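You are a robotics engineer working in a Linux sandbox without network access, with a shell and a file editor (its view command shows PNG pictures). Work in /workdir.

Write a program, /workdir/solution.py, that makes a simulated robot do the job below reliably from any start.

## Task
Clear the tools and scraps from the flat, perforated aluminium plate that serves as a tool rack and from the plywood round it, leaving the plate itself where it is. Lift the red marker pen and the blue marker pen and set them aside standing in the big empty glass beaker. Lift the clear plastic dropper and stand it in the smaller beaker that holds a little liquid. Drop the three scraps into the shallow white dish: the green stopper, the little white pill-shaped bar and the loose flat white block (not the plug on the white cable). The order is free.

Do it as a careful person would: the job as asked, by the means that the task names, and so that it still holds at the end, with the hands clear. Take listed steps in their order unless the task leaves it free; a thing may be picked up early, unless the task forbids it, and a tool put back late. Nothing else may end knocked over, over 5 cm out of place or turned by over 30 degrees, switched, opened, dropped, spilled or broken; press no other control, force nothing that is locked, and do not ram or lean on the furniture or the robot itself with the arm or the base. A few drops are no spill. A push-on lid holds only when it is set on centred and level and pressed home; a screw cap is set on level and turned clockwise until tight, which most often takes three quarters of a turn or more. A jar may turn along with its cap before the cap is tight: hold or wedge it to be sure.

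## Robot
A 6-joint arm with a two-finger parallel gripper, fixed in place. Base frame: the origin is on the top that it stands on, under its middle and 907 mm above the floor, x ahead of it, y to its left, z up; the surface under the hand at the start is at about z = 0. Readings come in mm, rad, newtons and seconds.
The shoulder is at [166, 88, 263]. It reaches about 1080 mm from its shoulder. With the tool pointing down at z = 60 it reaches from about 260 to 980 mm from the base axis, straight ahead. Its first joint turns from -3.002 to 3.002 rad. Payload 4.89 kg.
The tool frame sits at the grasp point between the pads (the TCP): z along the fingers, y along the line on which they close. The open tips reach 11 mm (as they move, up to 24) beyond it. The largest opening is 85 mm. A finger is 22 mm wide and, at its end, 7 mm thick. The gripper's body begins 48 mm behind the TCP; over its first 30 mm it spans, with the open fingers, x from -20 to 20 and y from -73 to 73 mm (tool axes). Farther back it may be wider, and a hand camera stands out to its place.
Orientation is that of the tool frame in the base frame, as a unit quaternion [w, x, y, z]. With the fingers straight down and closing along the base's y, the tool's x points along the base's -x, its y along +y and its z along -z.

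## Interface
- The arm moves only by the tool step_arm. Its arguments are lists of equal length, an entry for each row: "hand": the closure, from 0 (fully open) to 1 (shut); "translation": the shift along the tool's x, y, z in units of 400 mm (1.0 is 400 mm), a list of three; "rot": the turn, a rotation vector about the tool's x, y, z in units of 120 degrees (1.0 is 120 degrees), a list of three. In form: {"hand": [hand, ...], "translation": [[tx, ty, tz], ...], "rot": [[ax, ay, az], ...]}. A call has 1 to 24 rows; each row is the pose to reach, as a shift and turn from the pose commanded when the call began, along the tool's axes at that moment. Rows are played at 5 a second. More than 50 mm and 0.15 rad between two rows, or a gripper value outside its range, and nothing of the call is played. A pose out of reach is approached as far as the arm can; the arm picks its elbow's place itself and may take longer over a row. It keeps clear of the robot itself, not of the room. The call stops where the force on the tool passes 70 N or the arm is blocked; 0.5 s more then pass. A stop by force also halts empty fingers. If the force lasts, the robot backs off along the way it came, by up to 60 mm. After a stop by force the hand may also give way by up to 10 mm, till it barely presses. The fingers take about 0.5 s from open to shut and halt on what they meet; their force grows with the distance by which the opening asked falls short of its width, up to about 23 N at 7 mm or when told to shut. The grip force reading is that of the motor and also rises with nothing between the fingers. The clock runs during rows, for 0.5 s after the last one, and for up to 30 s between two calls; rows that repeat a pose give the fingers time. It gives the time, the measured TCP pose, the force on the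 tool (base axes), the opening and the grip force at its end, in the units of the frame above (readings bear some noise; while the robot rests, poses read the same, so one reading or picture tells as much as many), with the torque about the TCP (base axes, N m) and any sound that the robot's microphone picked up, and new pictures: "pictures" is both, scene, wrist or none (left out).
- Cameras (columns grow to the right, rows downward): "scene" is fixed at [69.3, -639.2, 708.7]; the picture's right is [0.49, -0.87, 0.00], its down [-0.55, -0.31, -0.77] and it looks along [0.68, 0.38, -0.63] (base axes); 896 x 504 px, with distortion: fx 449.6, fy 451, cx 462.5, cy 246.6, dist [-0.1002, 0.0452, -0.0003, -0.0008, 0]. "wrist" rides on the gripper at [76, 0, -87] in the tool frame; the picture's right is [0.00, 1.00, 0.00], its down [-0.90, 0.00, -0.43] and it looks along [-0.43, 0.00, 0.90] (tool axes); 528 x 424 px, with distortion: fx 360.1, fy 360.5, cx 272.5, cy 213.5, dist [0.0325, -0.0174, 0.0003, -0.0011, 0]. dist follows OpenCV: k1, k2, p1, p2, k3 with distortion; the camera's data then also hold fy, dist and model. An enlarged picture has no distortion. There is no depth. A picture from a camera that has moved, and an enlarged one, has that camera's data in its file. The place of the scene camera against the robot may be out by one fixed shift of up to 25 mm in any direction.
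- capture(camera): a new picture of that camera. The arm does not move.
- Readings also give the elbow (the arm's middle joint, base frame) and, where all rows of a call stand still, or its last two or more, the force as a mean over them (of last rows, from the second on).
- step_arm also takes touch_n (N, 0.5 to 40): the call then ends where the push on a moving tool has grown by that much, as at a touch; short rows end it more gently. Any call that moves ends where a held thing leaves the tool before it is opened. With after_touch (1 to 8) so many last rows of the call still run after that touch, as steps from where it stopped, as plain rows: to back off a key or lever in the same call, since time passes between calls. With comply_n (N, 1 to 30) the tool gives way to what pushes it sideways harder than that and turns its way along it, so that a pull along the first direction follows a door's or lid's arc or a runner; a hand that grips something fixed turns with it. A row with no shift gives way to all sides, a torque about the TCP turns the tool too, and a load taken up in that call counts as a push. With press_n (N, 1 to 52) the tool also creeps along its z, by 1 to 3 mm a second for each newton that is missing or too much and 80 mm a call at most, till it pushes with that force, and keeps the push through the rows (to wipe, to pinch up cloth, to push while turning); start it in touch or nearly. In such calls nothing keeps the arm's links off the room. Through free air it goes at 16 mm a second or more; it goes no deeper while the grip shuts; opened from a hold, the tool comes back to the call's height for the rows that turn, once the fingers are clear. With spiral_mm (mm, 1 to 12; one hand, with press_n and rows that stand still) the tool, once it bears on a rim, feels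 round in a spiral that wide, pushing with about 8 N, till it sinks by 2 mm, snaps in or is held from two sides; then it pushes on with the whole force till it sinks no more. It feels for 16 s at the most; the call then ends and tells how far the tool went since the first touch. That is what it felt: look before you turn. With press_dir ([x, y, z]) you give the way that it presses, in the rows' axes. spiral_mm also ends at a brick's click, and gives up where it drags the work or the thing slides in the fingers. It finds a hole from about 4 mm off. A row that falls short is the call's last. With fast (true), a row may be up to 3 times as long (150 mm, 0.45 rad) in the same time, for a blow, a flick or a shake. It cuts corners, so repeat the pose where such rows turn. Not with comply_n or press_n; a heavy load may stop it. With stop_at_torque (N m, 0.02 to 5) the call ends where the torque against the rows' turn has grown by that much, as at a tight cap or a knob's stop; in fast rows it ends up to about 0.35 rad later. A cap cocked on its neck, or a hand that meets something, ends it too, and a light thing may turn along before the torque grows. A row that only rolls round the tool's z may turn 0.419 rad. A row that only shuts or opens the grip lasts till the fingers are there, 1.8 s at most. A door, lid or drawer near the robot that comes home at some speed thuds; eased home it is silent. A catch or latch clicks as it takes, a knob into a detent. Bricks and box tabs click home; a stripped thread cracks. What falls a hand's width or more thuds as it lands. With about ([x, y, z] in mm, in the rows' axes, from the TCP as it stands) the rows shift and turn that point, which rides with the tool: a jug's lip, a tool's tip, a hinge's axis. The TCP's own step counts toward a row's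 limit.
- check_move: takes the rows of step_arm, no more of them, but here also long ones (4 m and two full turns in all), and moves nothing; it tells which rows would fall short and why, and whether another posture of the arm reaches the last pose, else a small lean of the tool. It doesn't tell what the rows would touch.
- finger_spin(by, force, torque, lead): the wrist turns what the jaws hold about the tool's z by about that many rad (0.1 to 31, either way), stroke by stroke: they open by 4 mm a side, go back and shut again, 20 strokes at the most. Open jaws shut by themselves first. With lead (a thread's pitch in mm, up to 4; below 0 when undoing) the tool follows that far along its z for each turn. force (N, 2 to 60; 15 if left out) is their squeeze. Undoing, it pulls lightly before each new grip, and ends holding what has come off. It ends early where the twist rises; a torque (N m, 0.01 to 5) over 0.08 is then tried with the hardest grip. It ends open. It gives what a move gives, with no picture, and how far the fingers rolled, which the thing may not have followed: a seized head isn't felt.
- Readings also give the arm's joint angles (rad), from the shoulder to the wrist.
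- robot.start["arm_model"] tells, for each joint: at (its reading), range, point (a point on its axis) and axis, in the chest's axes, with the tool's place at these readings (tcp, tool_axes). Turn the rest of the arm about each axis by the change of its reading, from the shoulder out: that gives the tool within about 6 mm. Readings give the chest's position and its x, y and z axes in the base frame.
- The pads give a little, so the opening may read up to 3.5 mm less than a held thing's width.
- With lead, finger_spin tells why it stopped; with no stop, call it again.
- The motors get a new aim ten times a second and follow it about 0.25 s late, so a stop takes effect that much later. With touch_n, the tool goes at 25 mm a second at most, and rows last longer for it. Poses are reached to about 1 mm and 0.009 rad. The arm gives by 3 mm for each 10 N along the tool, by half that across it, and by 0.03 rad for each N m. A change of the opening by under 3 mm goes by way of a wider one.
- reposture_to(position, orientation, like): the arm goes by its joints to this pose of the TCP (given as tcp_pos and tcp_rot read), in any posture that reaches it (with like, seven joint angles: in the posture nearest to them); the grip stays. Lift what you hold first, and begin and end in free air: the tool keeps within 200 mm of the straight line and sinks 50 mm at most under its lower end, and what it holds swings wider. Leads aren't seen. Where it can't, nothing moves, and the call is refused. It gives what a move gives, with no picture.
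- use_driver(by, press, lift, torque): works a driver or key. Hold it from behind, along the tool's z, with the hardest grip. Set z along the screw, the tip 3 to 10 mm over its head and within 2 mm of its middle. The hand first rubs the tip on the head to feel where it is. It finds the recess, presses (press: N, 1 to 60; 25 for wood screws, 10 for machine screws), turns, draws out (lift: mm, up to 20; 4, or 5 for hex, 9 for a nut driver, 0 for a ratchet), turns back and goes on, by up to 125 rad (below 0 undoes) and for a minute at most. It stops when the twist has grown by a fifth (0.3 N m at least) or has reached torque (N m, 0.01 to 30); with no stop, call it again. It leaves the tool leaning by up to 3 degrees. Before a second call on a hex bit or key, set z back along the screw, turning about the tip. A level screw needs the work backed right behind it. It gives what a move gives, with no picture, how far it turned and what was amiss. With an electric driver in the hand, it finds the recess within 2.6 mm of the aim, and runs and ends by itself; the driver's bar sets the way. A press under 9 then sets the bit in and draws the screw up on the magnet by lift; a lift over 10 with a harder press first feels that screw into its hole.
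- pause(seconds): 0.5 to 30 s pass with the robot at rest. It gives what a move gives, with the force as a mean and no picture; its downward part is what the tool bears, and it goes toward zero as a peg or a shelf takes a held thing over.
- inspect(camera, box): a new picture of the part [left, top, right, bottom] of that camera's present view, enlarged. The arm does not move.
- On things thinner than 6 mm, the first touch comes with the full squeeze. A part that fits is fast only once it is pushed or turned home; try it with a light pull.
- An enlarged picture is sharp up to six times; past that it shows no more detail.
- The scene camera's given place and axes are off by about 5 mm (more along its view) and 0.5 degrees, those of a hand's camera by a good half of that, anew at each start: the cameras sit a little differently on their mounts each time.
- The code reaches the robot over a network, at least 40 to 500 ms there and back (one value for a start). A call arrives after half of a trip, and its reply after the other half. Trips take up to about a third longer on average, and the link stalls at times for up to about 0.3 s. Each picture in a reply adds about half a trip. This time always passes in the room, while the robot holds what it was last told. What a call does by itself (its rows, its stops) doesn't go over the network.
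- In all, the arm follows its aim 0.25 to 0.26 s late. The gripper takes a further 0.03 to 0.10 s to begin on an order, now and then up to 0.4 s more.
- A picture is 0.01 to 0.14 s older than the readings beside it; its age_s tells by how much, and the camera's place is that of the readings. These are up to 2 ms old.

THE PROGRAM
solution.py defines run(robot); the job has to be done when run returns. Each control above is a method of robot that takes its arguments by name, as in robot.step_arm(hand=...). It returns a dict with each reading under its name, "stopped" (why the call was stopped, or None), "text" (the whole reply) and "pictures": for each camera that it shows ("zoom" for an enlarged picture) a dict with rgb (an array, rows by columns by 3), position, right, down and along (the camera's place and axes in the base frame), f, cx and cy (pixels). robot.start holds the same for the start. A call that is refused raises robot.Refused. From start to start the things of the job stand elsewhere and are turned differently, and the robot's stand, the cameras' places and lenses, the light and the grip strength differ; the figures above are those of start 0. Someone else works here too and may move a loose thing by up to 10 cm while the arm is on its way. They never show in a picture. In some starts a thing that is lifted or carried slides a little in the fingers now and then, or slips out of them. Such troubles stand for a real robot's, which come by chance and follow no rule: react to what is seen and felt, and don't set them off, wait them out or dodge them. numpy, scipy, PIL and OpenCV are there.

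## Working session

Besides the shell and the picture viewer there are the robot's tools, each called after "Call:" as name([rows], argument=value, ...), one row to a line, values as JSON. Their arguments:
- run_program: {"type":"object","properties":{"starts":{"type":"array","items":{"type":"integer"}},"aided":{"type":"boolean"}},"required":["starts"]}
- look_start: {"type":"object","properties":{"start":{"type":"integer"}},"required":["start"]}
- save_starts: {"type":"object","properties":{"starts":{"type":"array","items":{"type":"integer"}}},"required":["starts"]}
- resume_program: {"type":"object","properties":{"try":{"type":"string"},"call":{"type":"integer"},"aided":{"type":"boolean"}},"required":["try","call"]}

Start 0 reads:
clock: 0.0
tcp_pos: [389.3, -188.1, 369.9]
tcp_rot: [-0.001, 0.0, 1.0, -0.001]
contact_force: [0.1, -0.2, -0.1]
moment: [-0.02, -0.02, -0.02]
finger_gap: 85.3
finger_force: 0.0
joint angles: [-0.878, -0.318, 0.0, 2.028, 1.71, 1.574, -0.878]
elbow: [-19.3, 103.4, 666.5]
chest position: [0.0, -0.1, 262.9]
chest axes: [[1.0, 0.0004, 0.0], [-0.0004, 1.0, 0.0], [0.0, 0.0, 1.0]]
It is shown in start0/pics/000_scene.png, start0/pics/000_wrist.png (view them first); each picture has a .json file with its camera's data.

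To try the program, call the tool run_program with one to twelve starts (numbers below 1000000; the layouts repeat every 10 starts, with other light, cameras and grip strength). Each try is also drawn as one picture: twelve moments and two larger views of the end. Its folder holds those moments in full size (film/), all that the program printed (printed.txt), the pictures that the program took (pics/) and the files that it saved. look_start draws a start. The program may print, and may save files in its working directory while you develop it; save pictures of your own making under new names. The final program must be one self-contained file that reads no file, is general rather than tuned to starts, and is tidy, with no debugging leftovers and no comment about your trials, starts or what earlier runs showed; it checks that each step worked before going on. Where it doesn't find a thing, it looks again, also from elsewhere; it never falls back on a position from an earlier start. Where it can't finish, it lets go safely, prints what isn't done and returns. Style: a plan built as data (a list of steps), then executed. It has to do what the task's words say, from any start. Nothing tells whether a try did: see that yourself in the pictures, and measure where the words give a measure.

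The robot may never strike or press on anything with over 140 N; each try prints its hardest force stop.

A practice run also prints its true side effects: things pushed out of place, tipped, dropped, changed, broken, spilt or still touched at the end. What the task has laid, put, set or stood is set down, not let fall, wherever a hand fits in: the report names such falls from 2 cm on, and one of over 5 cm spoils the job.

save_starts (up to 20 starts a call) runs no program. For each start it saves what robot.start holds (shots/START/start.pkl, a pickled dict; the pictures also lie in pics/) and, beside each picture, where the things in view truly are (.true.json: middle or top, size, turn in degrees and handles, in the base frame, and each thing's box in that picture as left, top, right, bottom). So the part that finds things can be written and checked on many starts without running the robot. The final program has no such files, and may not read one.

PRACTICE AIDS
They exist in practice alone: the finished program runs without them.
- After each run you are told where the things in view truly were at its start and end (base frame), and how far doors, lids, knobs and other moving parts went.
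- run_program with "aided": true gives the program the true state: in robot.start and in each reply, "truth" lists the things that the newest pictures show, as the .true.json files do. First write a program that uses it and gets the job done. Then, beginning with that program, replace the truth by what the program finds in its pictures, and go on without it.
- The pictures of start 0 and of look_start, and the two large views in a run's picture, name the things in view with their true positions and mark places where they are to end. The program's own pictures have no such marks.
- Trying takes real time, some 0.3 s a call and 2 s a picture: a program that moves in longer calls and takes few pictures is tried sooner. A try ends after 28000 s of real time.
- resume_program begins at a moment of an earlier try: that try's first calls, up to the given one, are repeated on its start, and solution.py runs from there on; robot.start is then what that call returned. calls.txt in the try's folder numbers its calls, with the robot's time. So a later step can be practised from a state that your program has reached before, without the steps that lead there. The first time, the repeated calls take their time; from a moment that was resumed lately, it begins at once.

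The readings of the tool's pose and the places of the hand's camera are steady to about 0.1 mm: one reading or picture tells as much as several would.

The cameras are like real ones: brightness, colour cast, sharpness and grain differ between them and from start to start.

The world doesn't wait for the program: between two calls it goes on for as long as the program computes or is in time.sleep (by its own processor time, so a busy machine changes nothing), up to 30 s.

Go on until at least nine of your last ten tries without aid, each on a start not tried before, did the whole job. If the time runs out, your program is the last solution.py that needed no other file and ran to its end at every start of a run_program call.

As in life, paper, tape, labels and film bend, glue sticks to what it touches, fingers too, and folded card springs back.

```bash
cd /workdir; ls -laR . | head -50; cat start0/pics/*.json; nproc; free -g; python3 -V; python3 -c "import cv2, scipy, numpy; print(cv2.__version__, scipy.__version__, numpy.__version__)"; pip list 2>/dev/null
```

```text
.:
total 16
drwxr-xr-x  4 agent agent 4096 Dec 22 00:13 .
drwxr-xr-x 22 root  root  4096 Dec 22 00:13 ..
drwxr-xr-x  2 agent agent 4096 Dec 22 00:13 pics
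drwxr-xr-x  3 agent agent 4096 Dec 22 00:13 start0

./pics:
total 8
drwxr-xr-x 2 agent agent 4096 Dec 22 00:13 .
drwxr-xr-x 4 agent agent 4096 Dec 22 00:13 ..

./start0:
total 12
drwxr-xr-x 3 agent agent 4096 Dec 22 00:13 .
drwxr-xr-x 4 agent agent 4096 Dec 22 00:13 ..
drwxr-xr-x 2 agent agent 4096 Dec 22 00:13 pics

./start0/pics:
total 972
drwxr-xr-x 2 agent agent   4096 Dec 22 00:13 .
drwxr-xr-x 3 agent agent   4096 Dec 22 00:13 ..
-rw-r--r-- 1 agent agent    273 Jan  1  1970 000_scene.json
-rw-r--r-- 1 agent agent 643885 Jan  1  1970 000_scene.png
-rw-r--r-- 1 agent agent    274 Jan  1  1970 000_wrist.json
-rw-r--r-- 1 agent agent 328232 Jan  1  1970 000_wrist.png
{"position": [69.3, -639.2, 708.7], "right": [0.49, -0.8717, 0.0], "down": [-0.5512, -0.3098, -0.7747], "along": [0.6753, 0.3796, -0.6323], "f": 449.6, "cx": 462.5, "cy": 246.6, "fy": 451.0, "dist": [-0.1002, 0.0452, -0.0003, -0.0008, 0], "model": "radial", "age_s": 0.042}{"position": [312.9, -188.0, 456.2], "right": [-0.0005, 1.0, -0.0031], "down": [0.9037, 0.0016, 0.4281], "along": [0.4281, -0.0025, -0.9037], "f": 360.1, "cx": 272.5, "cy": 213.5, "fy": 360.5, "dist": [0.0325, -0.0174, 0.0003, -0.0011, 0], "model": "radial", "age_s": 0.039}2
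               total        used        free      shared  buff/cache   available
Mem:               3           0           3           0           0           3
Swap:              0           0           0
Python 3.13.15
4.12.0 1.16.1 2.3.5
```

View /workdir/start0/pics/000_scene.png

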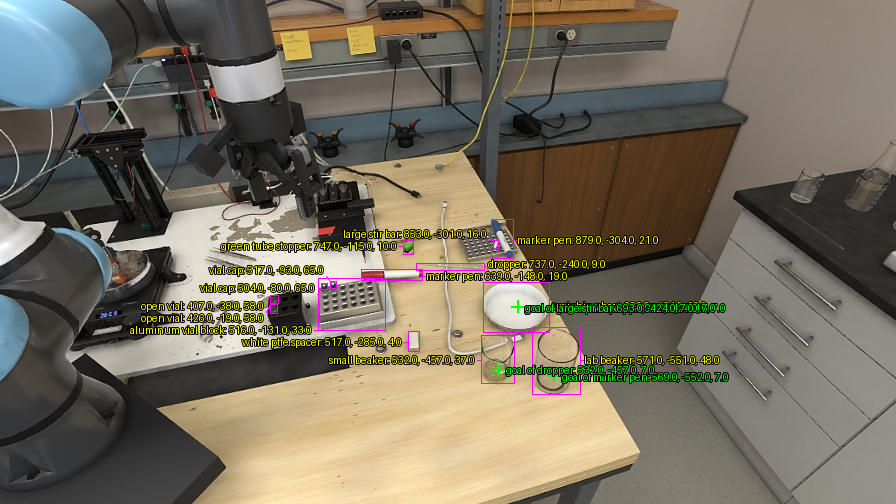

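View /workdir/start0/pics/000_wrist.png

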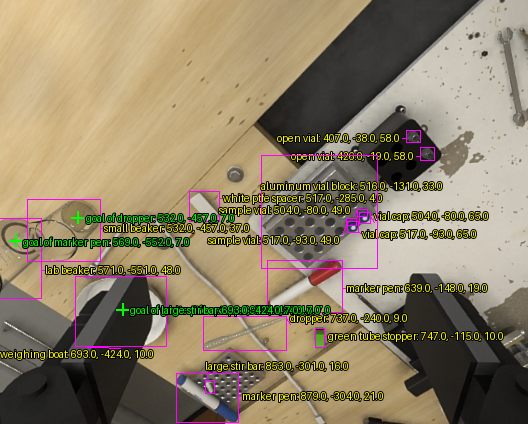

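Call:
save_starts(starts=[0,1,2,3,4,5,6,7,8,9,10,11,12,13,14,15,16,17,18,19])

```text
shots/0: start.pkl, pics/000_scene.true.json, pics/000_wrist.true.json
shots/1: start.pkl, pics/000_scene.true.json, pics/000_wrist.true.json
shots/2: start.pkl, pics/000_scene.true.json, pics/000_wrist.true.json
shots/3: start.pkl, pics/000_scene.true.json, pics/000_wrist.true.json
shots/4: start.pkl, pics/000_scene.true.json, pics/000_wrist.true.json
shots/5: start.pkl, pics/000_scene.true.json, pics/000_wrist.true.json
shots/6: start.pkl, pics/000_scene.true.json, pics/000_wrist.true.json
shots/7: start.pkl, pics/000_scene.true.json, pics/000_wrist.true.json
shots/8: start.pkl, pics/000_scene.true.json, pics/000_wrist.true.json
shots/9: start.pkl, pics/000_scene.true.json, pics/000_wrist.true.json
shots/10: start.pkl, pics/000_scene.true.json, pics/000_wrist.true.json
shots/11: start.pkl, pics/000_scene.true.json, pics/000_wrist.true.json
shots/12: start.pkl, pics/000_scene.true.json, pics/000_wrist.true.json
shots/13: start.pkl, pics/000_scene.true.json, pics/000_wrist.true.json
shots/14: start.pkl, pics/000_scene.true.json, pics/000_wrist.true.json
shots/15: start.pkl, pics/000_scene.true.json, pics/000_wrist.true.json
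shots/16: start.pkl, pics/000_scene.true.json, pics/000_wrist.true.json
shots/17: start.pkl, pics/000_scene.true.json, pics/000_wrist.true.json
shots/18: start.pkl, pics/000_scene.true.json, pics/000_wrist.true.json
shots/19: start.pkl, pics/000_scene.true.json, pics/000_wrist.true.json
```

```bash
cd /workdir; ls -R shots/0; cat shots/0/pics/000_scene.true.json; echo; python3 -c "
import pickle
d=pickle.load(open('shots/0/start.pkl','rb'))
for k,v in d.items():
    if k=='pictures':
        for c,p in v.items():
            print(c,{a:(b.shape if hasattr(b,'shape') and b.ndim==3 else b) for a,b in p.items()})
    else: print(k,repr(v))
"
```

```text
shots/0:
pics
start.pkl

shots/0/pics:
000_scene.json
000_scene.png
000_scene.true.json
000_wrist.json
000_wrist.png
000_wrist.true.json
{"time_s": 0.0, "things": [{"name": "marker pen", "centre": [639.0, -148.0, 19.0], "size": [135.0, 20.0, 18.0], "yaw": 134.0, "tilt": 159, "foot_top_z": [-4.0, 43.0], "box": [361, 269, 422, 280]}, {"name": "lab beaker", "centre": [571.0, -551.0, 48.0], "size": [75.0, 71.0, 95.0], "yaw": -144.0, "tilt": 0, "foot_top_z": [0.0, 95.0], "box": [532, 327, 580, 394]}, {"name": "marker pen", "centre": [879.0, -304.0, 21.0], "size": [135.0, 20.0, 18.0], "yaw": 42.0, "tilt": 0, "foot_top_z": [12.0, 30.0], "box": [491, 219, 513, 258]}, {"name": "dropper", "centre": [737.0, -240.0, 9.0], "size": [155.0, 13.0, 14.0], "yaw": 119.0, "tilt": 94, "foot_top_z": [-1.0, 20.0], "box": [416, 263, 484, 270]}, {"name": "small beaker", "centre": [532.0, -457.0, 37.0], "size": [57.0, 56.0, 73.0], "yaw": -46.0, "tilt": 0, "foot_top_z": [0.0, 73.0], "box": [481, 335, 514, 383]}, {"name": "green tube stopper", "centre": [747.0, -115.0, 10.0], "size": [14.0, 24.0, 19.0], "yaw": -91.0, "tilt": 0, "foot_top_z": [0.0, 19.0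], "box": [403, 240, 413, 254]}, {"name": "weighing boat", "centre": [693.0, -424.0, 10.0], "size": [136.0, 133.0, 19.0], "yaw": -45.0, "tilt": 0, "foot_top_z": [0.0, 19.0], "box": [483, 282, 549, 332]}, {"name": "white ptfe spacer", "centre": [517.0, -285.0, 4.0], "size": [40.0, 20.0, 8.0], "yaw": 36.0, "tilt": 0, "foot_top_z": [0.0, 8.0], "box": [408, 331, 419, 351]}, {"name": "large stir bar", "centre": [853.0, -301.0, 16.0], "size": [25.0, 9.0, 9.0], "yaw": -165.0, "tilt": 0, "foot_top_z": [12.0, 21.0], "box": [493, 240, 498, 248]}, {"name": "vial cap", "centre": [504.0, -80.0, 65.0], "size": [13.0, 12.0, 6.0], "yaw": -45.0, "tilt": 0, "foot_top_z": [61.0, 68.0], "box": [321, 283, 327, 289]}, {"name": "vial cap", "centre": [517.0, -93.0, 65.0], "size": [13.0, 12.0, 6.0], "yaw": -45.0, "tilt": 0, "foot_top_z": [61.0, 68.0], "box": [330, 281, 336, 288]}, {"name": "open vial", "centre": [407.0, -38.0, 58.0], "size": [12.0, 12.0, 32.0], "yaw": -45.0, "tilt": 0, "foot_top_z": [42.0, 74.0], "box": [270, 304, 277, 313]}, {"name": "open vial", "centre": [426.0, -19.0, 58.0], "size": [12.0, 12.0, 32.0], "yaw": -45.0, "tilt": 0, "foot_top_z": [42.0, 74.0], "box": [270, 295, 278, 303]}, {"name": "sample vial", "centre": [504.0, -80.0, 49.0], "size": [12.0, 12.0, 32.0], "yaw": -45.0, "tilt": 0, "foot_top_z": [33.0, 65.0]}, {"name": "sample vial", "centre": [517.0, -93.0, 49.0], "size": [12.0, 12.0, 32.0], "yaw": -45.0, "tilt": 0, "foot_top_z": [33.0, 65.0]}, {"name": "aluminum vial block", "centre": [516.0, -131.0, 33.0], "size": [128.0, 86.0, 40.0], "yaw": -45.0, "tilt": 0, "foot_top_z": [13.0, 53.0], "box": [318, 278, 385, 330]}]}
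stopped None
text 'clock: 0.0\ntcp_pos: [389.3, -188.1, 369.9]\ntcp_rot: [-0.001, 0.0, 1.0, -0.001]\ncontact_force: [0.1, -0.2, -0.1]\nmoment: [-0.02, -0.02, -0.02]\nfinger_gap: 85.3\nfinger_force: 0.0\njoint angles: [-0.878, -0.318, 0.0, 2.028, 1.71, 1.574, -0.878]\nelbow: [-19.3, 103.4, 666.5]\nchest position: [0.0, -0.1, 262.9]\nchest axes: [[1.0, 0.0004, 0.0], [-0.0004, 1.0, 0.0], [0.0, 0.0, 1.0]]'
clock 0.0
tcp_pos [389.3, -188.1, 369.9]
tcp_rot [-0.001, 0.0, 1.0, -0.001]
contact_force [0.1, -0.2, -0.1]
moment [-0.02, -0.02, -0.02]
finger_gap 85.3
finger_force 0.0
joint angles [-0.878, -0.318, 0.0, 2.028, 1.71, 1.574, -0.878]
elbow [-19.3, 103.4, 666.5]
chest position [0.0, -0.1, 262.9]
chest axes [[1.0, 0.0004, 0.0], [-0.0004, 1.0, 0.0], [0.0, 0.0, 1.0]]
scene {'position': array([  69.3, -639.2,  708.7]), 'right': array([ 0.49  , -0.8717,  0.    ]), 'down': array([-0.5512, -0.3098, -0.7747]), 'along': array([ 0.6753,  0.3796, -0.6323]), 'f': 449.6, 'cx': 462.5, 'cy': 246.6, 'fy': 451.0, 'dist': array([-0.1002,  0.0452, -0.0003, -0.0008,  0.    ]), 'model': 'radial', 'age_s': 0.042, 'rgb': (504, 896, 3)}
wrist {'position': array([ 312.9, -188. ,  456.2]), 'right': array([-5.0e-04,  1.0e+00, -3.1e-03]), 'down': array([0.9037, 0.0016, 0.4281]), 'along': array([ 0.4281, -0.0025, -0.9037]), 'f': 360.1, 'cx': 272.5, 'cy': 213.5, 'fy': 360.5, 'dist': array([ 0.0325, -0.0174,  0.0003, -0.0011,  0.    ]), 'model': 'radial', 'age_s': 0.039, 'rgb': (424, 528, 3)}
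arm_model {'at': [-0.87842, -0.31835, 0.0, 2.0286, 1.7099, 1.57359, -0.8786], 'range': [[-2.96706, 2.96706], [-1.65806, 1.95477], [0.0, 0.0], [0.03491, 2.86234], [-1.15192, 4.76475], [-2.96706, 2.96706], [-3.05433, 3.05433]], 'point': [[60.0, 0.0, 0.0], [166.2, 88.1, 0.0], [166.2, 88.1, 0.0], [-19.5, 106.9, 403.7], [228.3, -192.0, 349.2], [326.0, -110.9, 349.2], [389.6, -188.0, 249.1]], 'axis': [[0.0, 0.0, 1.0], [0.7698, 0.6383, 0.0], [0.0, 0.0, 0.0], [0.7698, 0.6383, 0.0], [-0.7698, -0.6383, 0.0], [-0.6383, 0.7698, 0.0004], [-0.0024, -0.0015, -1.0]], 'slides': [False, False, False, False, False, False, False], 'tcp': [389.3, -188.2, 107.1], 'tool_axes': [[-1.0, -0.0001, 0.0024], [-0.0001, 1.0, -0.0015], [-0.0024, -0.0015, -1.0]]}
```

View /workdir/shots/0/pics/000_scene.png

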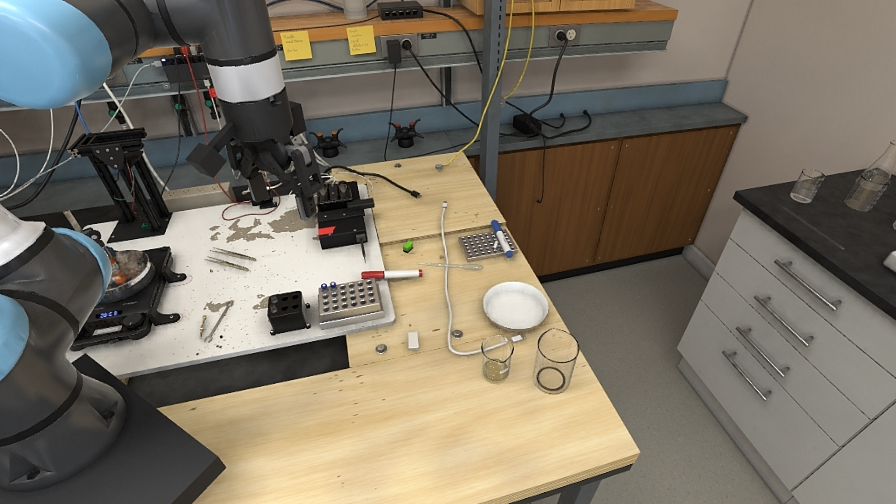

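```bash
cd /workdir; mkdir -p dev; python3 -c "
import json,pickle,cv2,numpy as np
for s in range(20):
    t=json.load(open(f'shots/{s}/pics/000_scene.true.json'))['things']
    d=pickle.load(open(f'shots/{s}/start.pkl','rb'))
    p=d['pictures']['scene'];w=d['pictures']['wrist']
    print('START',s,d['tcp_pos'],d['tcp_rot'],p['position'],p['along'],p['f'],p['rgb'].shape,w['f'],w['rgb'].shape, w['position'])
    if s<11:
      for x in t:
        if 'vial' in x['name'] and 'block' not in x['name']: continue
        print('   ',x['name'],x['centre'],x['size'],x['yaw'],x['tilt'],x['foot_top_z'])
"
python3 -c "
import cv2,numpy as np,json
for k,rng in enumerate([range(0,6),range(6,12)]):
    ims=[]
    for s in rng:
        im=cv2.imread(f'/workdir/shots/{s}/pics/000_scene.png')
        t=json.load(open(f'/workdir/shots/{s}/pics/000_scene.true.json'))['things']
        b=np.array([x['box'] for x in t if 'box' in x and 'vial' not in x['name']])
        cx=int((b[:,0].min()+b[:,2].max())/2);cy=int((b[:,1].min()+b[:,3].max())/2)
        c=cv2.getRectSubPix(im,(300,240),(cx,cy))
        c=cv2.resize(c,None,fx=2.2,fy=2.2,interpolation=cv2.INTER_CUBIC)
        cv2.putText(c,str(s),(10,30),0,1,(0,0,255),2)
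        ims.append(c)
    cv2.imwrite(f'/workdir/dev/m{k}.png',np.vstack([np.hstack(ims[:3]),np.hstack(ims[3:])]))
"
```

```text
START 0 [389.3, -188.1, 369.9] [-0.001, 0.0, 1.0, -0.001] [  69.3 -639.2  708.7] [ 0.6753  0.3796 -0.6323] 449.6 (504, 896, 3) 360.1 (424, 528, 3) [ 312.9 -188.   456.2]
    marker pen [639.0, -148.0, 19.0] [135.0, 20.0, 18.0] 134.0 159 [-4.0, 43.0]
    lab beaker [571.0, -551.0, 48.0] [75.0, 71.0, 95.0] -144.0 0 [0.0, 95.0]
    marker pen [879.0, -304.0, 21.0] [135.0, 20.0, 18.0] 42.0 0 [12.0, 30.0]
    dropper [737.0, -240.0, 9.0] [155.0, 13.0, 14.0] 119.0 94 [-1.0, 20.0]
    small beaker [532.0, -457.0, 37.0] [57.0, 56.0, 73.0] -46.0 0 [0.0, 73.0]
    green tube stopper [747.0, -115.0, 10.0] [14.0, 24.0, 19.0] -91.0 0 [0.0, 19.0]
    weighing boat [693.0, -424.0, 10.0] [136.0, 133.0, 19.0] -45.0 0 [0.0, 19.0]
    white ptfe spacer [517.0, -285.0, 4.0] [40.0, 20.0, 8.0] 36.0 0 [0.0, 8.0]
    large stir bar [853.0, -301.0, 16.0] [25.0, 9.0, 9.0] -165.0 0 [12.0, 21.0]
    aluminum vial block [516.0, -131.0, 33.0] [128.0, 86.0, 40.0] -45.0 0 [13.0, 53.0]
START 1 [472.7, -181.2, 409.2] [0.0, -0.001, 1.0, 0.0] [ 230.3 -488.   703.1] [ 0.3619  0.4224 -0.831 ] 372.3 (504, 896, 3) 360.1 (424, 528, 3) [ 396.6 -181.2  495.5]
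    marker pen [675.0, -193.0, 19.0] [135.0, 20.0, 18.0] -28.0 14 [-2.0, 40.0]
    lab beaker [338.0, -379.0, 48.0] [75.0, 71.0, 95.0] -91.0 0 [0.0, 95.0]
    marker pen [848.0, -406.0, 15.0] [135.0, 20.0, 18.0] -110.0 6 [-1.0, 32.0]
    dropper [811.0, -280.0, 7.0] [155.0, 13.0, 14.0] 45.0 0 [0.0, 14.0]
    small beaker [571.0, -623.0, 37.0] [57.0, 56.0, 73.0] 144.0 0 [0.0, 73.0]
    green tube stopper [816.0, -343.0, 10.0] [14.0, 24.0, 19.0] -156.0 0 [0.0, 19.0]
    weighing boat [729.0, -459.0, 10.0] [136.0, 133.0, 19.0] -45.0 0 [0.0, 19.0]
    white ptfe spacer [669.0, -232.0, 4.0] [40.0, 20.0, 8.0] -160.0 0 [0.0, 8.0]
    large stir bar [870.0, -315.0, 16.0] [25.0, 9.0, 9.0] 42.0 0 [12.0, 21.0]
    aluminum vial block [552.0, -167.0, 33.0] [128.0, 86.0, 40.0] -45.0 0 [13.0, 53.0]
START 2 [254.2, -415.4, 404.3] [0.0, 0.0, 1.0, 0.0] [  72.6 -646.   559.2] [ 0.7939  0.1409 -0.5916] 381.8 (504, 896, 3) 360.1 (424, 528, 3) [ 177.8 -415.8  490.5]
    marker pen [848.0, -205.0, 21.0] [135.0, 20.0, 18.0] 45.0 0 [12.0, 30.0]
    lab beaker [272.0, -318.0, 48.0] [75.0, 71.0, 95.0] 92.0 0 [0.0, 95.0]
    marker pen [824.0, -336.0, 9.0] [135.0, 20.0, 18.0] -102.0 0 [0.0, 18.0]
    dropper [811.0, -210.0, 7.0] [155.0, 13.0, 14.0] 45.0 0 [0.0, 14.0]
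    small beaker [450.0, -572.0, 37.0] [57.0, 56.0, 73.0] -56.0 0 [0.0, 73.0]
    green tube stopper [887.0, -224.0, 22.0] [14.0, 24.0, 19.0] -27.0 0 [12.0, 31.0]
    weighing boat [728.0, -389.0, 10.0] [136.0, 133.0, 19.0] -45.0 0 [0.0, 19.0]
    white ptfe spacer [697.0, -198.0, 4.0] [40.0, 20.0, 8.0] -122.0 0 [0.0, 8.0]
START 3 [548.8, 43.8, 401.2] [0.0, 0.0, 1.0, 0.0] [  66.1 -483.1  548.6] [ 0.5641  0.5934 -0.5741] 315.6 (504, 896, 3) 360.1 (424, 528, 3) [472.5  43.9 486.8]
    marker pen [651.0, -325.0, 9.0] [135.0, 20.0, 18.0] -130.0 0 [0.0, 18.0]
    lab beaker [309.0, -321.0, 48.0] [75.0, 71.0, 95.0] 144.0 0 [0.0, 95.0]
    marker pen [806.0, -366.0, 9.0] [135.0, 20.0, 18.0] -43.0 0 [0.0, 18.0]
    dropper [776.0, -245.0, 7.0] [155.0, 13.0, 14.0] 45.0 0 [0.0, 14.0]
    small beaker [439.0, -609.0, 37.0] [57.0, 56.0, 73.0] -140.0 0 [0.0, 73.0]
    green tube stopper [816.0, -322.0, 10.0] [14.0, 24.0, 19.0] -103.0 0 [0.0, 19.0]
    weighing boat [693.0, -424.0, 10.0] [136.0, 133.0, 19.0] -45.0 0 [0.0, 19.0]
    white ptfe spacer [610.0, -263.0, 4.0] [40.0, 20.0, 8.0] 179.0 0 [0.0, 8.0]
    large stir bar [865.0, -331.0, 16.0] [25.0, 9.0, 9.0] 119.0 0 [12.0, 21.0]
START 4 [597.7, -11.1, 368.5] [0.0, 0.0, 1.0, 0.0] [  59.5 -631.6  712.5] [ 0.3341  0.6451 -0.6871] 449.6 (504, 896, 3) 360.1 (424, 528, 3) [520.8 -11.  454.3]
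    marker pen [822.0, -172.0, 18.0] [135.0, 20.0, 18.0] -107.0 9 [-2.0, 37.0]
    lab beaker [360.0, -380.0, 48.0] [75.0, 71.0, 95.0] -17.0 0 [0.0, 95.0]
    marker pen [915.0, -341.0, 21.0] [135.0, 20.0, 18.0] 45.0 0 [12.0, 30.0]
    dropper [682.0, -264.0, 7.0] [155.0, 13.0, 14.0] -62.0 0 [0.0, 14.0]
    small beaker [393.0, -544.0, 37.0] [57.0, 56.0, 73.0] -46.0 0 [0.0, 73.0]
    green tube stopper [837.0, -409.0, 10.0] [14.0, 24.0, 19.0] -164.0 0 [0.0, 19.0]
    weighing boat [729.0, -459.0, 10.0] [136.0, 133.0, 19.0] -45.0 0 [0.0, 19.0]
    white ptfe spacer [592.0, -337.0, 4.0] [40.0, 20.0, 8.0] 145.0 0 [0.0, 8.0]
    large stir bar [811.0, -374.0, 4.0] [25.0, 9.0, 9.0] 68.0 0 [0.0, 9.0]
    aluminum vial block [552.0, -167.0, 33.0] [128.0, 86.0, 40.0] -45.0 0 [13.0, 53.0]
START 5 [551.2, -78.3, 395.1] [0.0, 0.0, 1.0, 0.0] [392.5 629.9 713.3] [-0.2629 -0.7058 -0.6578] 438.5 (504, 896, 3) 360.1 (424, 528, 3) [474.5 -78.5 481.3]
    marker pen [788.0, -84.0, 20.0] [135.0, 20.0, 18.0] 61.0 2 [9.0, 31.0]
    lab beaker [442.0, -264.0, 48.0] [75.0, 71.0, 95.0] -127.0 0 [0.0, 95.0]
    marker pen [887.0, -242.0, 21.0] [135.0, 20.0, 18.0] 48.0 0 [12.0, 30.0]
    dropper [776.0, -174.0, 7.0] [155.0, 13.0, 14.0] 45.0 0 [0.0, 14.0]
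    small beaker [411.0, -494.0, 37.0] [57.0, 56.0, 73.0] 173.0 0 [0.0, 73.0]
    green tube stopper [798.0, -247.0, 10.0] [14.0, 24.0, 19.0] -40.0 0 [0.0, 19.0]
    weighing boat [716.0, -358.0, 10.0] [136.0, 133.0, 19.0] 45.0 0 [0.0, 19.0]
    white ptfe spacer [637.0, -166.0, 4.0] [40.0, 20.0, 8.0] -31.0 0 [0.0, 8.0]
    large stir bar [840.0, -184.0, 16.0] [25.0, 9.0, 9.0] 144.0 2 [11.0, 21.0]
    aluminum vial block [516.0, -61.0, 33.0] [128.0, 86.0, 40.0] -45.0 0 [13.0, 53.0]Traceback (most recent call last):
  File "<string>", line 11, in <module>
    print('   ',x['name'],x['centre'],x['size'],x['yaw'],x['tilt'],x['foot_top_z'])
                                      ~^^^^^^^^
KeyError: 'size'
```

View /workdir/dev/m0.png

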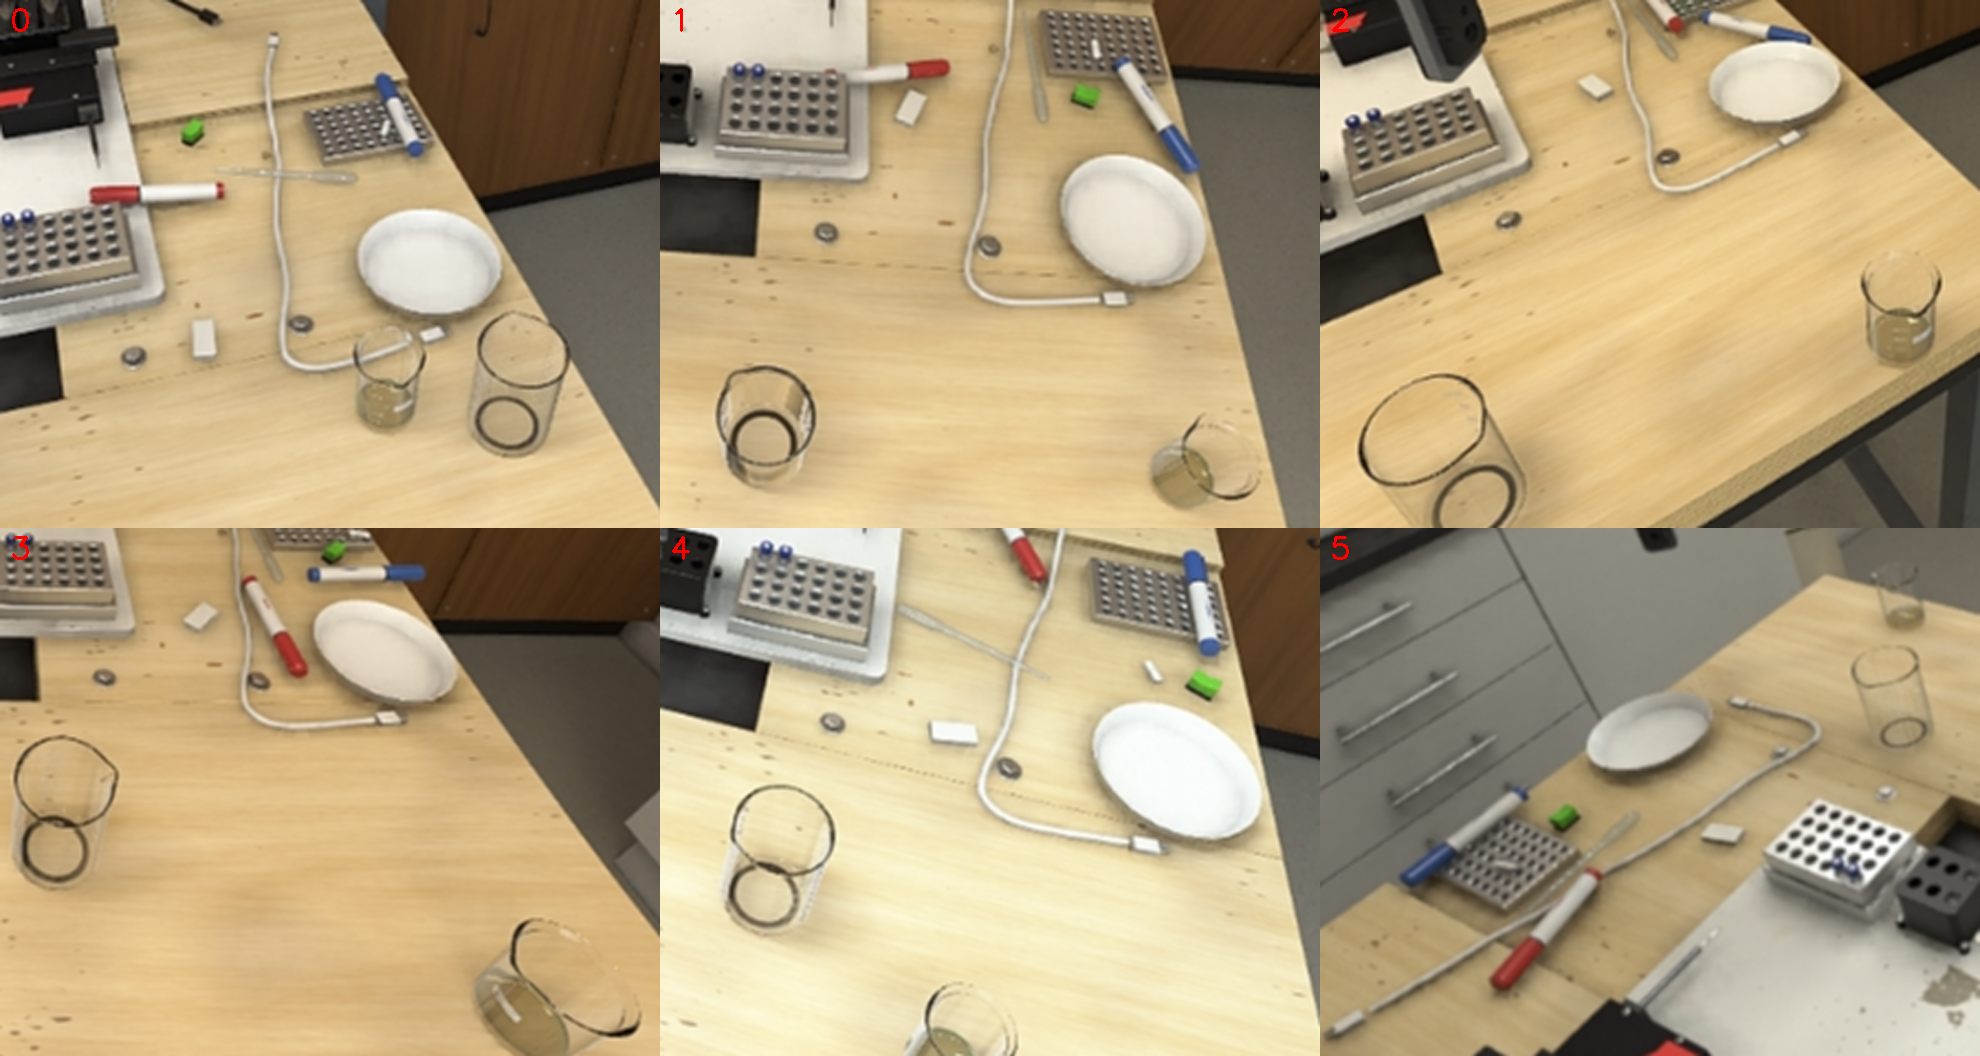

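View /workdir/dev/m1.png

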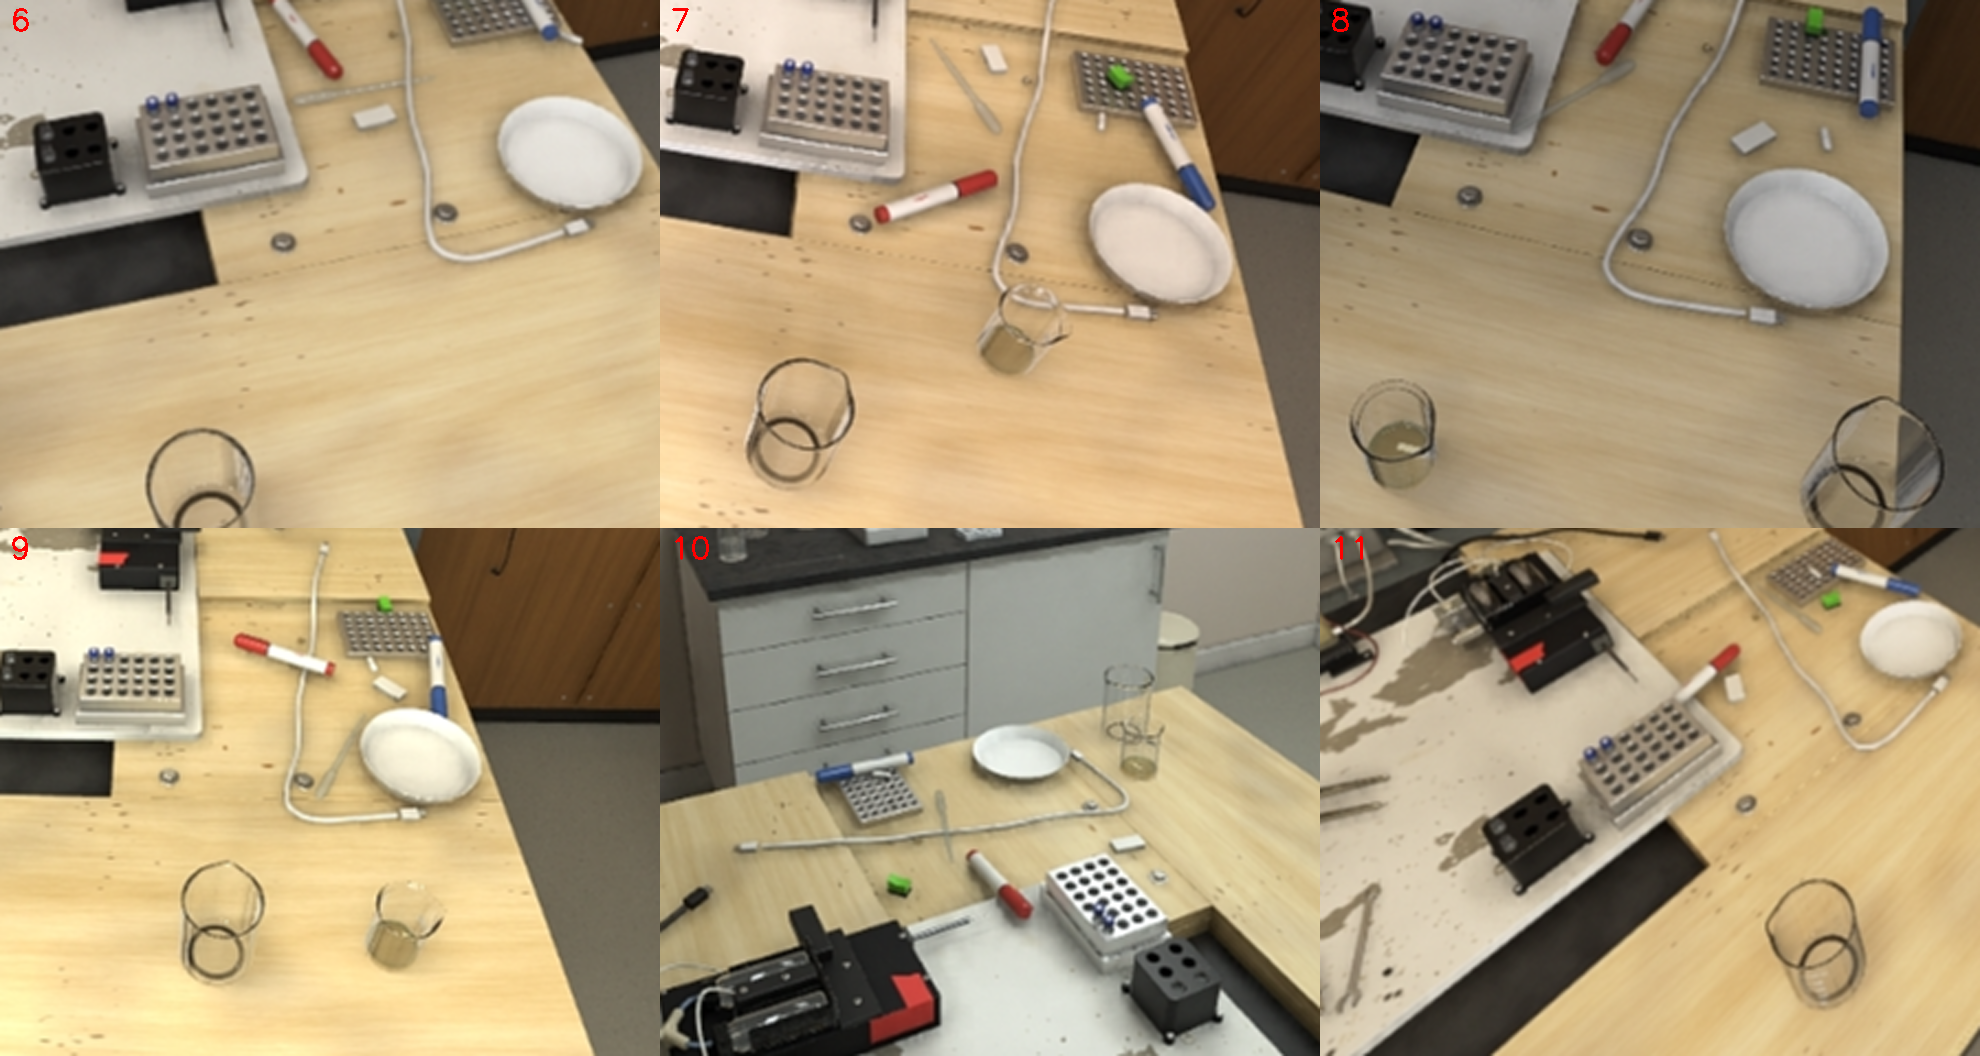

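```bash
cd /workdir; python3 -c "
import json,pickle,cv2,numpy as np
for s in range(5,20):
    t=json.load(open(f'shots/{s}/pics/000_scene.true.json'))['things']
    d=pickle.load(open(f'shots/{s}/start.pkl','rb'))
    p=d['pictures']['scene'];w=d['pictures']['wrist']
    print('START',s,d['tcp_pos'],p['position'],p['f'],w['f'],w['cx'],w['cy'],w['dist'], d['joint angles'], d['chest position'])
    if s<12:
      for x in t:
        if 'vial' in x['name'] and 'block' not in x['name']: continue
        if 'size' not in x: print('   ',x); continue
        print('   ',x['name'],x['centre'],x['size'],x['yaw'],x['tilt'],x['foot_top_z'])
"

```

```text
START 5 [551.2, -78.3, 395.1] [392.5 629.9 713.3] 438.5 360.1 272.5 213.5 [ 0.0325 -0.0174  0.0003 -0.0011  0.    ] [-0.431, -0.023, 0.0, 1.724, 1.7, 1.571, -0.431] [0.0, 0.1, 262.9]
    marker pen [788.0, -84.0, 20.0] [135.0, 20.0, 18.0] 61.0 2 [9.0, 31.0]
    lab beaker [442.0, -264.0, 48.0] [75.0, 71.0, 95.0] -127.0 0 [0.0, 95.0]
    marker pen [887.0, -242.0, 21.0] [135.0, 20.0, 18.0] 48.0 0 [12.0, 30.0]
    dropper [776.0, -174.0, 7.0] [155.0, 13.0, 14.0] 45.0 0 [0.0, 14.0]
    small beaker [411.0, -494.0, 37.0] [57.0, 56.0, 73.0] 173.0 0 [0.0, 73.0]
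    green tube stopper [798.0, -247.0, 10.0] [14.0, 24.0, 19.0] -40.0 0 [0.0, 19.0]
    weighing boat [716.0, -358.0, 10.0] [136.0, 133.0, 19.0] 45.0 0 [0.0, 19.0]
    white ptfe spacer [637.0, -166.0, 4.0] [40.0, 20.0, 8.0] -31.0 0 [0.0, 8.0]
    large stir bar [840.0, -184.0, 16.0] [25.0, 9.0, 9.0] 144.0 2 [11.0, 21.0]
    aluminum vial block [516.0, -61.0, 33.0] [128.0, 86.0, 40.0] -45.0 0 [13.0, 53.0]
    {'name': 'white data cable', 'centre': [696.0, -201.0, 6.0], 'corners': [[926.0, -41.0, 15.0], [926.0, -41.0, 15.0], [534.0, -301.0, 3.0], [610.0, -380.0, 3.0]], 'top_z': 17.0, 'box': [80, 231, 288, 376]}
START 6 [468.8, 90.2, 401.7] [  66.2 -490.2  714.7] 428.4 360.1 272.5 213.5 [ 0.0325 -0.0174  0.0003 -0.0011  0.    ] [-0.108, -0.223, 0.0, 1.88, 1.656, 1.571, -0.108] [-0.1, 0.1, 263.1]
    marker pen [705.0, -124.0, 9.0] [135.0, 20.0, 18.0] -120.0 18 [-3.0, 20.0]
    lab beaker [229.0, -326.0, 48.0] [75.0, 71.0, 95.0] -4.0 0 [0.0, 95.0]
    marker pen [879.0, -306.0, 21.0] [135.0, 20.0, 18.0] 45.0 0 [12.0, 30.0]
    dropper [672.0, -214.0, 7.0] [155.0, 13.0, 14.0] -43.0 18 [-2.0, 16.0]
    small beaker [484.0, -628.0, 37.0] [57.0, 56.0, 73.0] 175.0 0 [0.0, 73.0]
    green tube stopper [863.0, -240.0, 22.0] [14.0, 24.0, 19.0] -45.0 0 [12.0, 31.0]
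    weighing boat [693.0, -424.0, 10.0] [136.0, 133.0, 19.0] -45.0 0 [0.0, 19.0]
    white ptfe spacer [643.0, -241.0, 4.0] [40.0, 20.0, 8.0] -38.0 0 [0.0, 8.0]
    large stir bar [854.0, -369.0, 4.0] [25.0, 9.0, 9.0] 92.0 0 [0.0, 9.0]
    {'name': 'second tweezer leg', 'centre': [477.0, 203.0, 18.0], 'moves': 'turns', 'axis': [0.03, 0.0, -1.0], 'pivot': [489.0, 151.0, 13.0], 'now': 0.0, 'shut_open': [0.0, 4.0], 'box': [276, 205, 323, 218]}
START 7 [542.0, -197.2, 325.4] [  59.7 -485.4  709.4] 398.2 360.1 272.5 213.5 [ 0.0325 -0.0174  0.0003 -0.0011  0.    ] [-0.649, 0.07, 0.0, 1.81, 1.881, 1.571, -0.649] [0.0, -0.0, 263.1]
    marker pen [589.0, -227.0, 9.0] [135.0, 20.0, 18.0] -13.0 0 [0.0, 18.0]
    lab beaker [308.0, -339.0, 48.0] [75.0, 71.0, 95.0] -177.0 0 [0.0, 95.0]
    marker pen [839.0, -331.0, 15.0] [135.0, 20.0, 18.0] -114.0 6 [-1.0, 31.0]
    dropper [731.0, -132.0, 3.0] [155.0, 13.0, 14.0] 71.0 144 [-12.0, 18.0]
    small beaker [522.0, -380.0, 37.0] [57.0, 56.0, 73.0] 22.0 0 [0.0, 73.0]
    green tube stopper [871.0, -230.0, 22.0] [14.0, 24.0, 19.0] 168.0 0 [12.0, 31.0]
    weighing boat [728.0, -389.0, 10.0] [136.0, 133.0, 19.0] -45.0 0 [0.0, 19.0]
    white ptfe spacer [790.0, -123.0, 4.0] [40.0, 20.0, 8.0] -121.0 0 [0.0, 8.0]
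    large stir bar [818.0, -254.0, 4.0] [25.0, 9.0, 9.0] -145.0 0 [0.0, 9.0]
    aluminum vial block [552.0, -96.0, 33.0] [128.0, 86.0, 40.0] -45.0 0 [13.0, 53.0]
START 8 [449.3, -77.8, 310.7] [ 229.2 -633.4  714.8] 438.6 360.1 272.5 213.5 [ 0.0325 -0.0174  0.0003 -0.0011  0.    ] [-0.541, -0.234, 0.0, 2.126, 1.894, 1.573, -0.545] [0.1, 0.1, 263.0]
    marker pen [679.0, -98.0, 9.0] [135.0, 20.0, 18.0] -150.0 0 [0.0, 18.0]
    lab beaker [549.0, -568.0, 48.0] [75.0, 71.0, 95.0] -130.0 0 [0.0, 95.0]
    marker pen [844.0, -271.0, 21.0] [135.0, 20.0, 18.0] 45.0 0 [12.0, 30.0]
    dropper [574.0, -159.0, 12.0] [155.0, 13.0, 14.0] -173.0 90 [-1.0, 25.0]
    small beaker [286.0, -383.0, 37.0] [57.0, 56.0, 73.0] 23.0 0 [0.0, 73.0]
    green tube stopper [827.0, -205.0, 22.0] [14.0, 24.0, 19.0] -45.0 0 [12.0, 31.0]
    weighing boat [658.0, -389.0, 10.0] [136.0, 133.0, 19.0] -45.0 0 [0.0, 19.0]
    white ptfe spacer [692.0, -280.0, 4.0] [40.0, 20.0, 8.0] 2.0 0 [0.0, 8.0]
    large stir bar [750.0, -314.0, 4.0] [25.0, 9.0, 9.0] 58.0 0 [0.0, 9.0]
    aluminum vial block [481.0, -96.0, 33.0] [128.0, 86.0, 40.0] -45.0 0 [13.0, 53.0]
START 9 [392.9, -208.2, 390.6] [  64.3 -635.   705.5] 356.8 360.1 272.5 213.5 [ 0.0325 -0.0174  0.0003 -0.0011  0.    ] [-0.908, -0.288, 0.0, 1.955, 1.667, 1.571, -0.908] [0.0, -0.1, 263.0]
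    marker pen [715.0, -207.0, 13.0] [135.0, 20.0, 18.0] 106.0 18 [-3.0, 29.0]
    lab beaker [357.0, -418.0, 48.0] [75.0, 71.0, 95.0] -145.0 0 [0.0, 95.0]
    marker pen [816.0, -373.0, 16.0] [135.0, 20.0, 18.0] -145.0 6 [-1.0, 32.0]
    dropper [636.0, -357.0, 5.0] [155.0, 13.0, 14.0] 17.0 90 [-4.0, 14.0]
    small beaker [477.0, -533.0, 37.0] [57.0, 56.0, 73.0] 42.0 0 [0.0, 73.0]
    green tube stopper [896.0, -243.0, 10.0] [14.0, 24.0, 19.0] -41.0 0 [0.0, 19.0]
    weighing boat [693.0, -425.0, 10.0] [136.0, 133.0, 19.0] -45.0 0 [0.0, 19.0]
    white ptfe spacer [768.0, -336.0, 4.0] [40.0, 20.0, 8.0] -91.0 0 [0.0, 8.0]
    large stir bar [789.0, -295.0, 4.0] [25.0, 9.0, 9.0] -124.0 0 [0.0, 9.0]
    aluminum vial block [516.0, -131.0, 33.0] [128.0, 86.0, 40.0] -45.0 0 [13.0, 53.0]
START 10 [317.3, -412.6, 381.0] [409.5 625.2 716.2] 409.9 360.1 272.5 213.5 [ 0.0325 -0.0174  0.0003 -0.0011  0.    ] [-1.293, -0.045, 0.0, 1.782, 1.737, 1.571, -1.293] [-0.1, 0.1, 262.9]
    marker pen [639.0, -148.0, 19.0] [135.0, 20.0, 18.0] 134.0 159 [-4.0, 43.0]
    lab beaker [571.0, -551.0, 48.0] [75.0, 71.0, 95.0] -144.0 0 [0.0, 95.0]
    marker pen [879.0, -304.0, 21.0] [135.0, 20.0, 18.0] 42.0 0 [12.0, 30.0]
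    dropper [737.0, -240.0, 9.0] [155.0, 13.0, 14.0] 119.0 94 [-1.0, 20.0]
    small beaker [532.0, -457.0, 37.0] [57.0, 56.0, 73.0] -46.0 0 [0.0, 73.0]
    green tube stopper [747.0, -115.0, 10.0] [14.0, 24.0, 19.0] -91.0 0 [0.0, 19.0]
    weighing boat [693.0, -424.0, 10.0] [136.0, 133.0, 19.0] -45.0 0 [0.0, 19.0]
    white ptfe spacer [517.0, -285.0, 4.0] [40.0, 20.0, 8.0] 36.0 0 [0.0, 8.0]
    large stir bar [853.0, -301.0, 16.0] [25.0, 9.0, 9.0] -165.0 0 [12.0, 21.0]
START 11 [435.0, 116.6, 326.0] [  73.4 -502.3  710.7] 312.1 360.1 272.5 213.5 [ 0.0325 -0.0174  0.0003 -0.0011  0.    ] [-0.047, -0.258, 0.0, 2.101, 1.845, 1.571, -0.047] [-0.1, -0.1, 263.0]
    marker pen [675.0, -193.0, 19.0] [135.0, 20.0, 18.0] -28.0 14 [-2.0, 40.0]
    lab beaker [338.0, -379.0, 48.0] [75.0, 71.0, 95.0] -91.0 0 [0.0, 95.0]
    marker pen [848.0, -406.0, 15.0] [135.0, 20.0, 18.0] -110.0 6 [-1.0, 32.0]
    dropper [811.0, -280.0, 7.0] [155.0, 13.0, 14.0] 45.0 0 [0.0, 14.0]
    small beaker [571.0, -623.0, 37.0] [57.0, 56.0, 73.0] 144.0 0 [0.0, 73.0]
    green tube stopper [816.0, -343.0, 10.0] [14.0, 24.0, 19.0] -156.0 0 [0.0, 19.0]
    weighing boat [729.0, -459.0, 10.0] [136.0, 133.0, 19.0] -45.0 0 [0.0, 19.0]
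    white ptfe spacer [669.0, -232.0, 4.0] [40.0, 20.0, 8.0] -160.0 0 [0.0, 8.0]
    {'name': 'clamp jaw', 'centre': [349.0, 311.0, 123.0], 'moves': 'turns', 'axis': [0.0, 0.0, 1.0], 'pivot': [327.0, 370.0, 123.0], 'now': -0.8, 'shut_open': [-3.0, 25.0]}
    {'name': 'second tweezer leg', 'centre': [512.0, 168.0, 18.0], 'moves': 'turns', 'axis': [0.03, 0.0, -1.0], 'pivot': [524.0, 116.0, 13.0], 'now': 0.0, 'shut_open': [0.0, 4.0], 'box': [112, 389, 185, 409]}
    capillary fitting [359.0, 62.0, 17.0] [61.0, 8.0, 8.0] 46.0 9 [12.0, 22.0]
    small wrench [388.0, 47.0, 15.0] [111.0, 16.0, 3.0] 26.0 0 [13.0, 16.0]
    ferrule [479.0, 194.0, 17.0] [6.0, 6.0, 7.0] -48.0 0 [13.0, 20.0]
START 12 [242.5, -535.0, 346.7] [ 399.  -497.8  707.6] 341.3 360.1 272.5 213.5 [ 0.0325 -0.0174  0.0003 -0.0011  0.    ] [-1.482, 0.162, 0.0, 1.649, 1.812, 1.571, -1.482] [0.1, -0.1, 262.9]
START 13 [529.1, 86.4, 312.5] [  74.5 -648.   550.5] 314.6 360.1 272.5 213.5 [ 0.0325 -0.0174  0.0003 -0.0011  0.    ] [-0.103, -0.024, 0.0, 1.943, 1.916, 1.571, -0.103] [0.0, -0.1, 263.1]
START 14 [171.1, -557.5, 385.8] [ 223.  -644.3  704.2] 365.8 360.1 272.5 213.5 [ 0.0325 -0.0174  0.0003 -0.0011  0.    ] [-1.613, 0.152, 0.0, 1.56, 1.712, 1.571, -1.611] [-0.1, -0.1, 263.0]
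START 15 [321.9, -390.4, 323.3] [ 416.2 -647.2  708.7] 312.1 360.1 272.5 213.5 [ 0.0325 -0.0174  0.0003 -0.0011  0.    ] [-1.269, -0.051, 0.0, 1.939, 1.888, 1.571, -1.271] [0.0, -0.0, 263.1]
START 16 [357.4, -527.8, 357.7] [  65.6 -634.3  558. ] 444.8 360.1 272.5 213.5 [ 0.0325 -0.0174  0.0003 -0.0011  0.    ] [-1.281, 0.251, 0.0, 1.511, 1.763, 1.571, -1.281] [0.1, 0.0, 263.1]
START 17 [378.4, -330.7, 333.9] [ 227.1 -636.4  707.9] 407.2 360.1 272.5 213.5 [ 0.0325 -0.0174  0.0003 -0.0011  0.    ] [-1.101, -0.087, 0.0, 1.943, 1.857, 1.571, -1.101] [0.1, 0.1, 263.0]
START 18 [440.0, 87.1, 311.8] [  64.7 -635.3  716.5] 441.1 360.1 272.5 213.5 [ 0.0325 -0.0174  0.0003 -0.0011  0.    ] [-0.126, -0.253, 0.0, 2.136, 1.883, 1.571, -0.126] [-0.1, -0.0, 263.0]
START 19 [545.3, -332.2, 413.6] [ 233.6 -637.6  703.2] 406.5 360.1 272.5 213.5 [ 0.0325 -0.0174  0.0003 -0.0011  0.    ] [-0.831, 0.192, 0.0, 1.44, 1.632, 1.571, -0.831] [-0.1, -0.1, 263.0]
```

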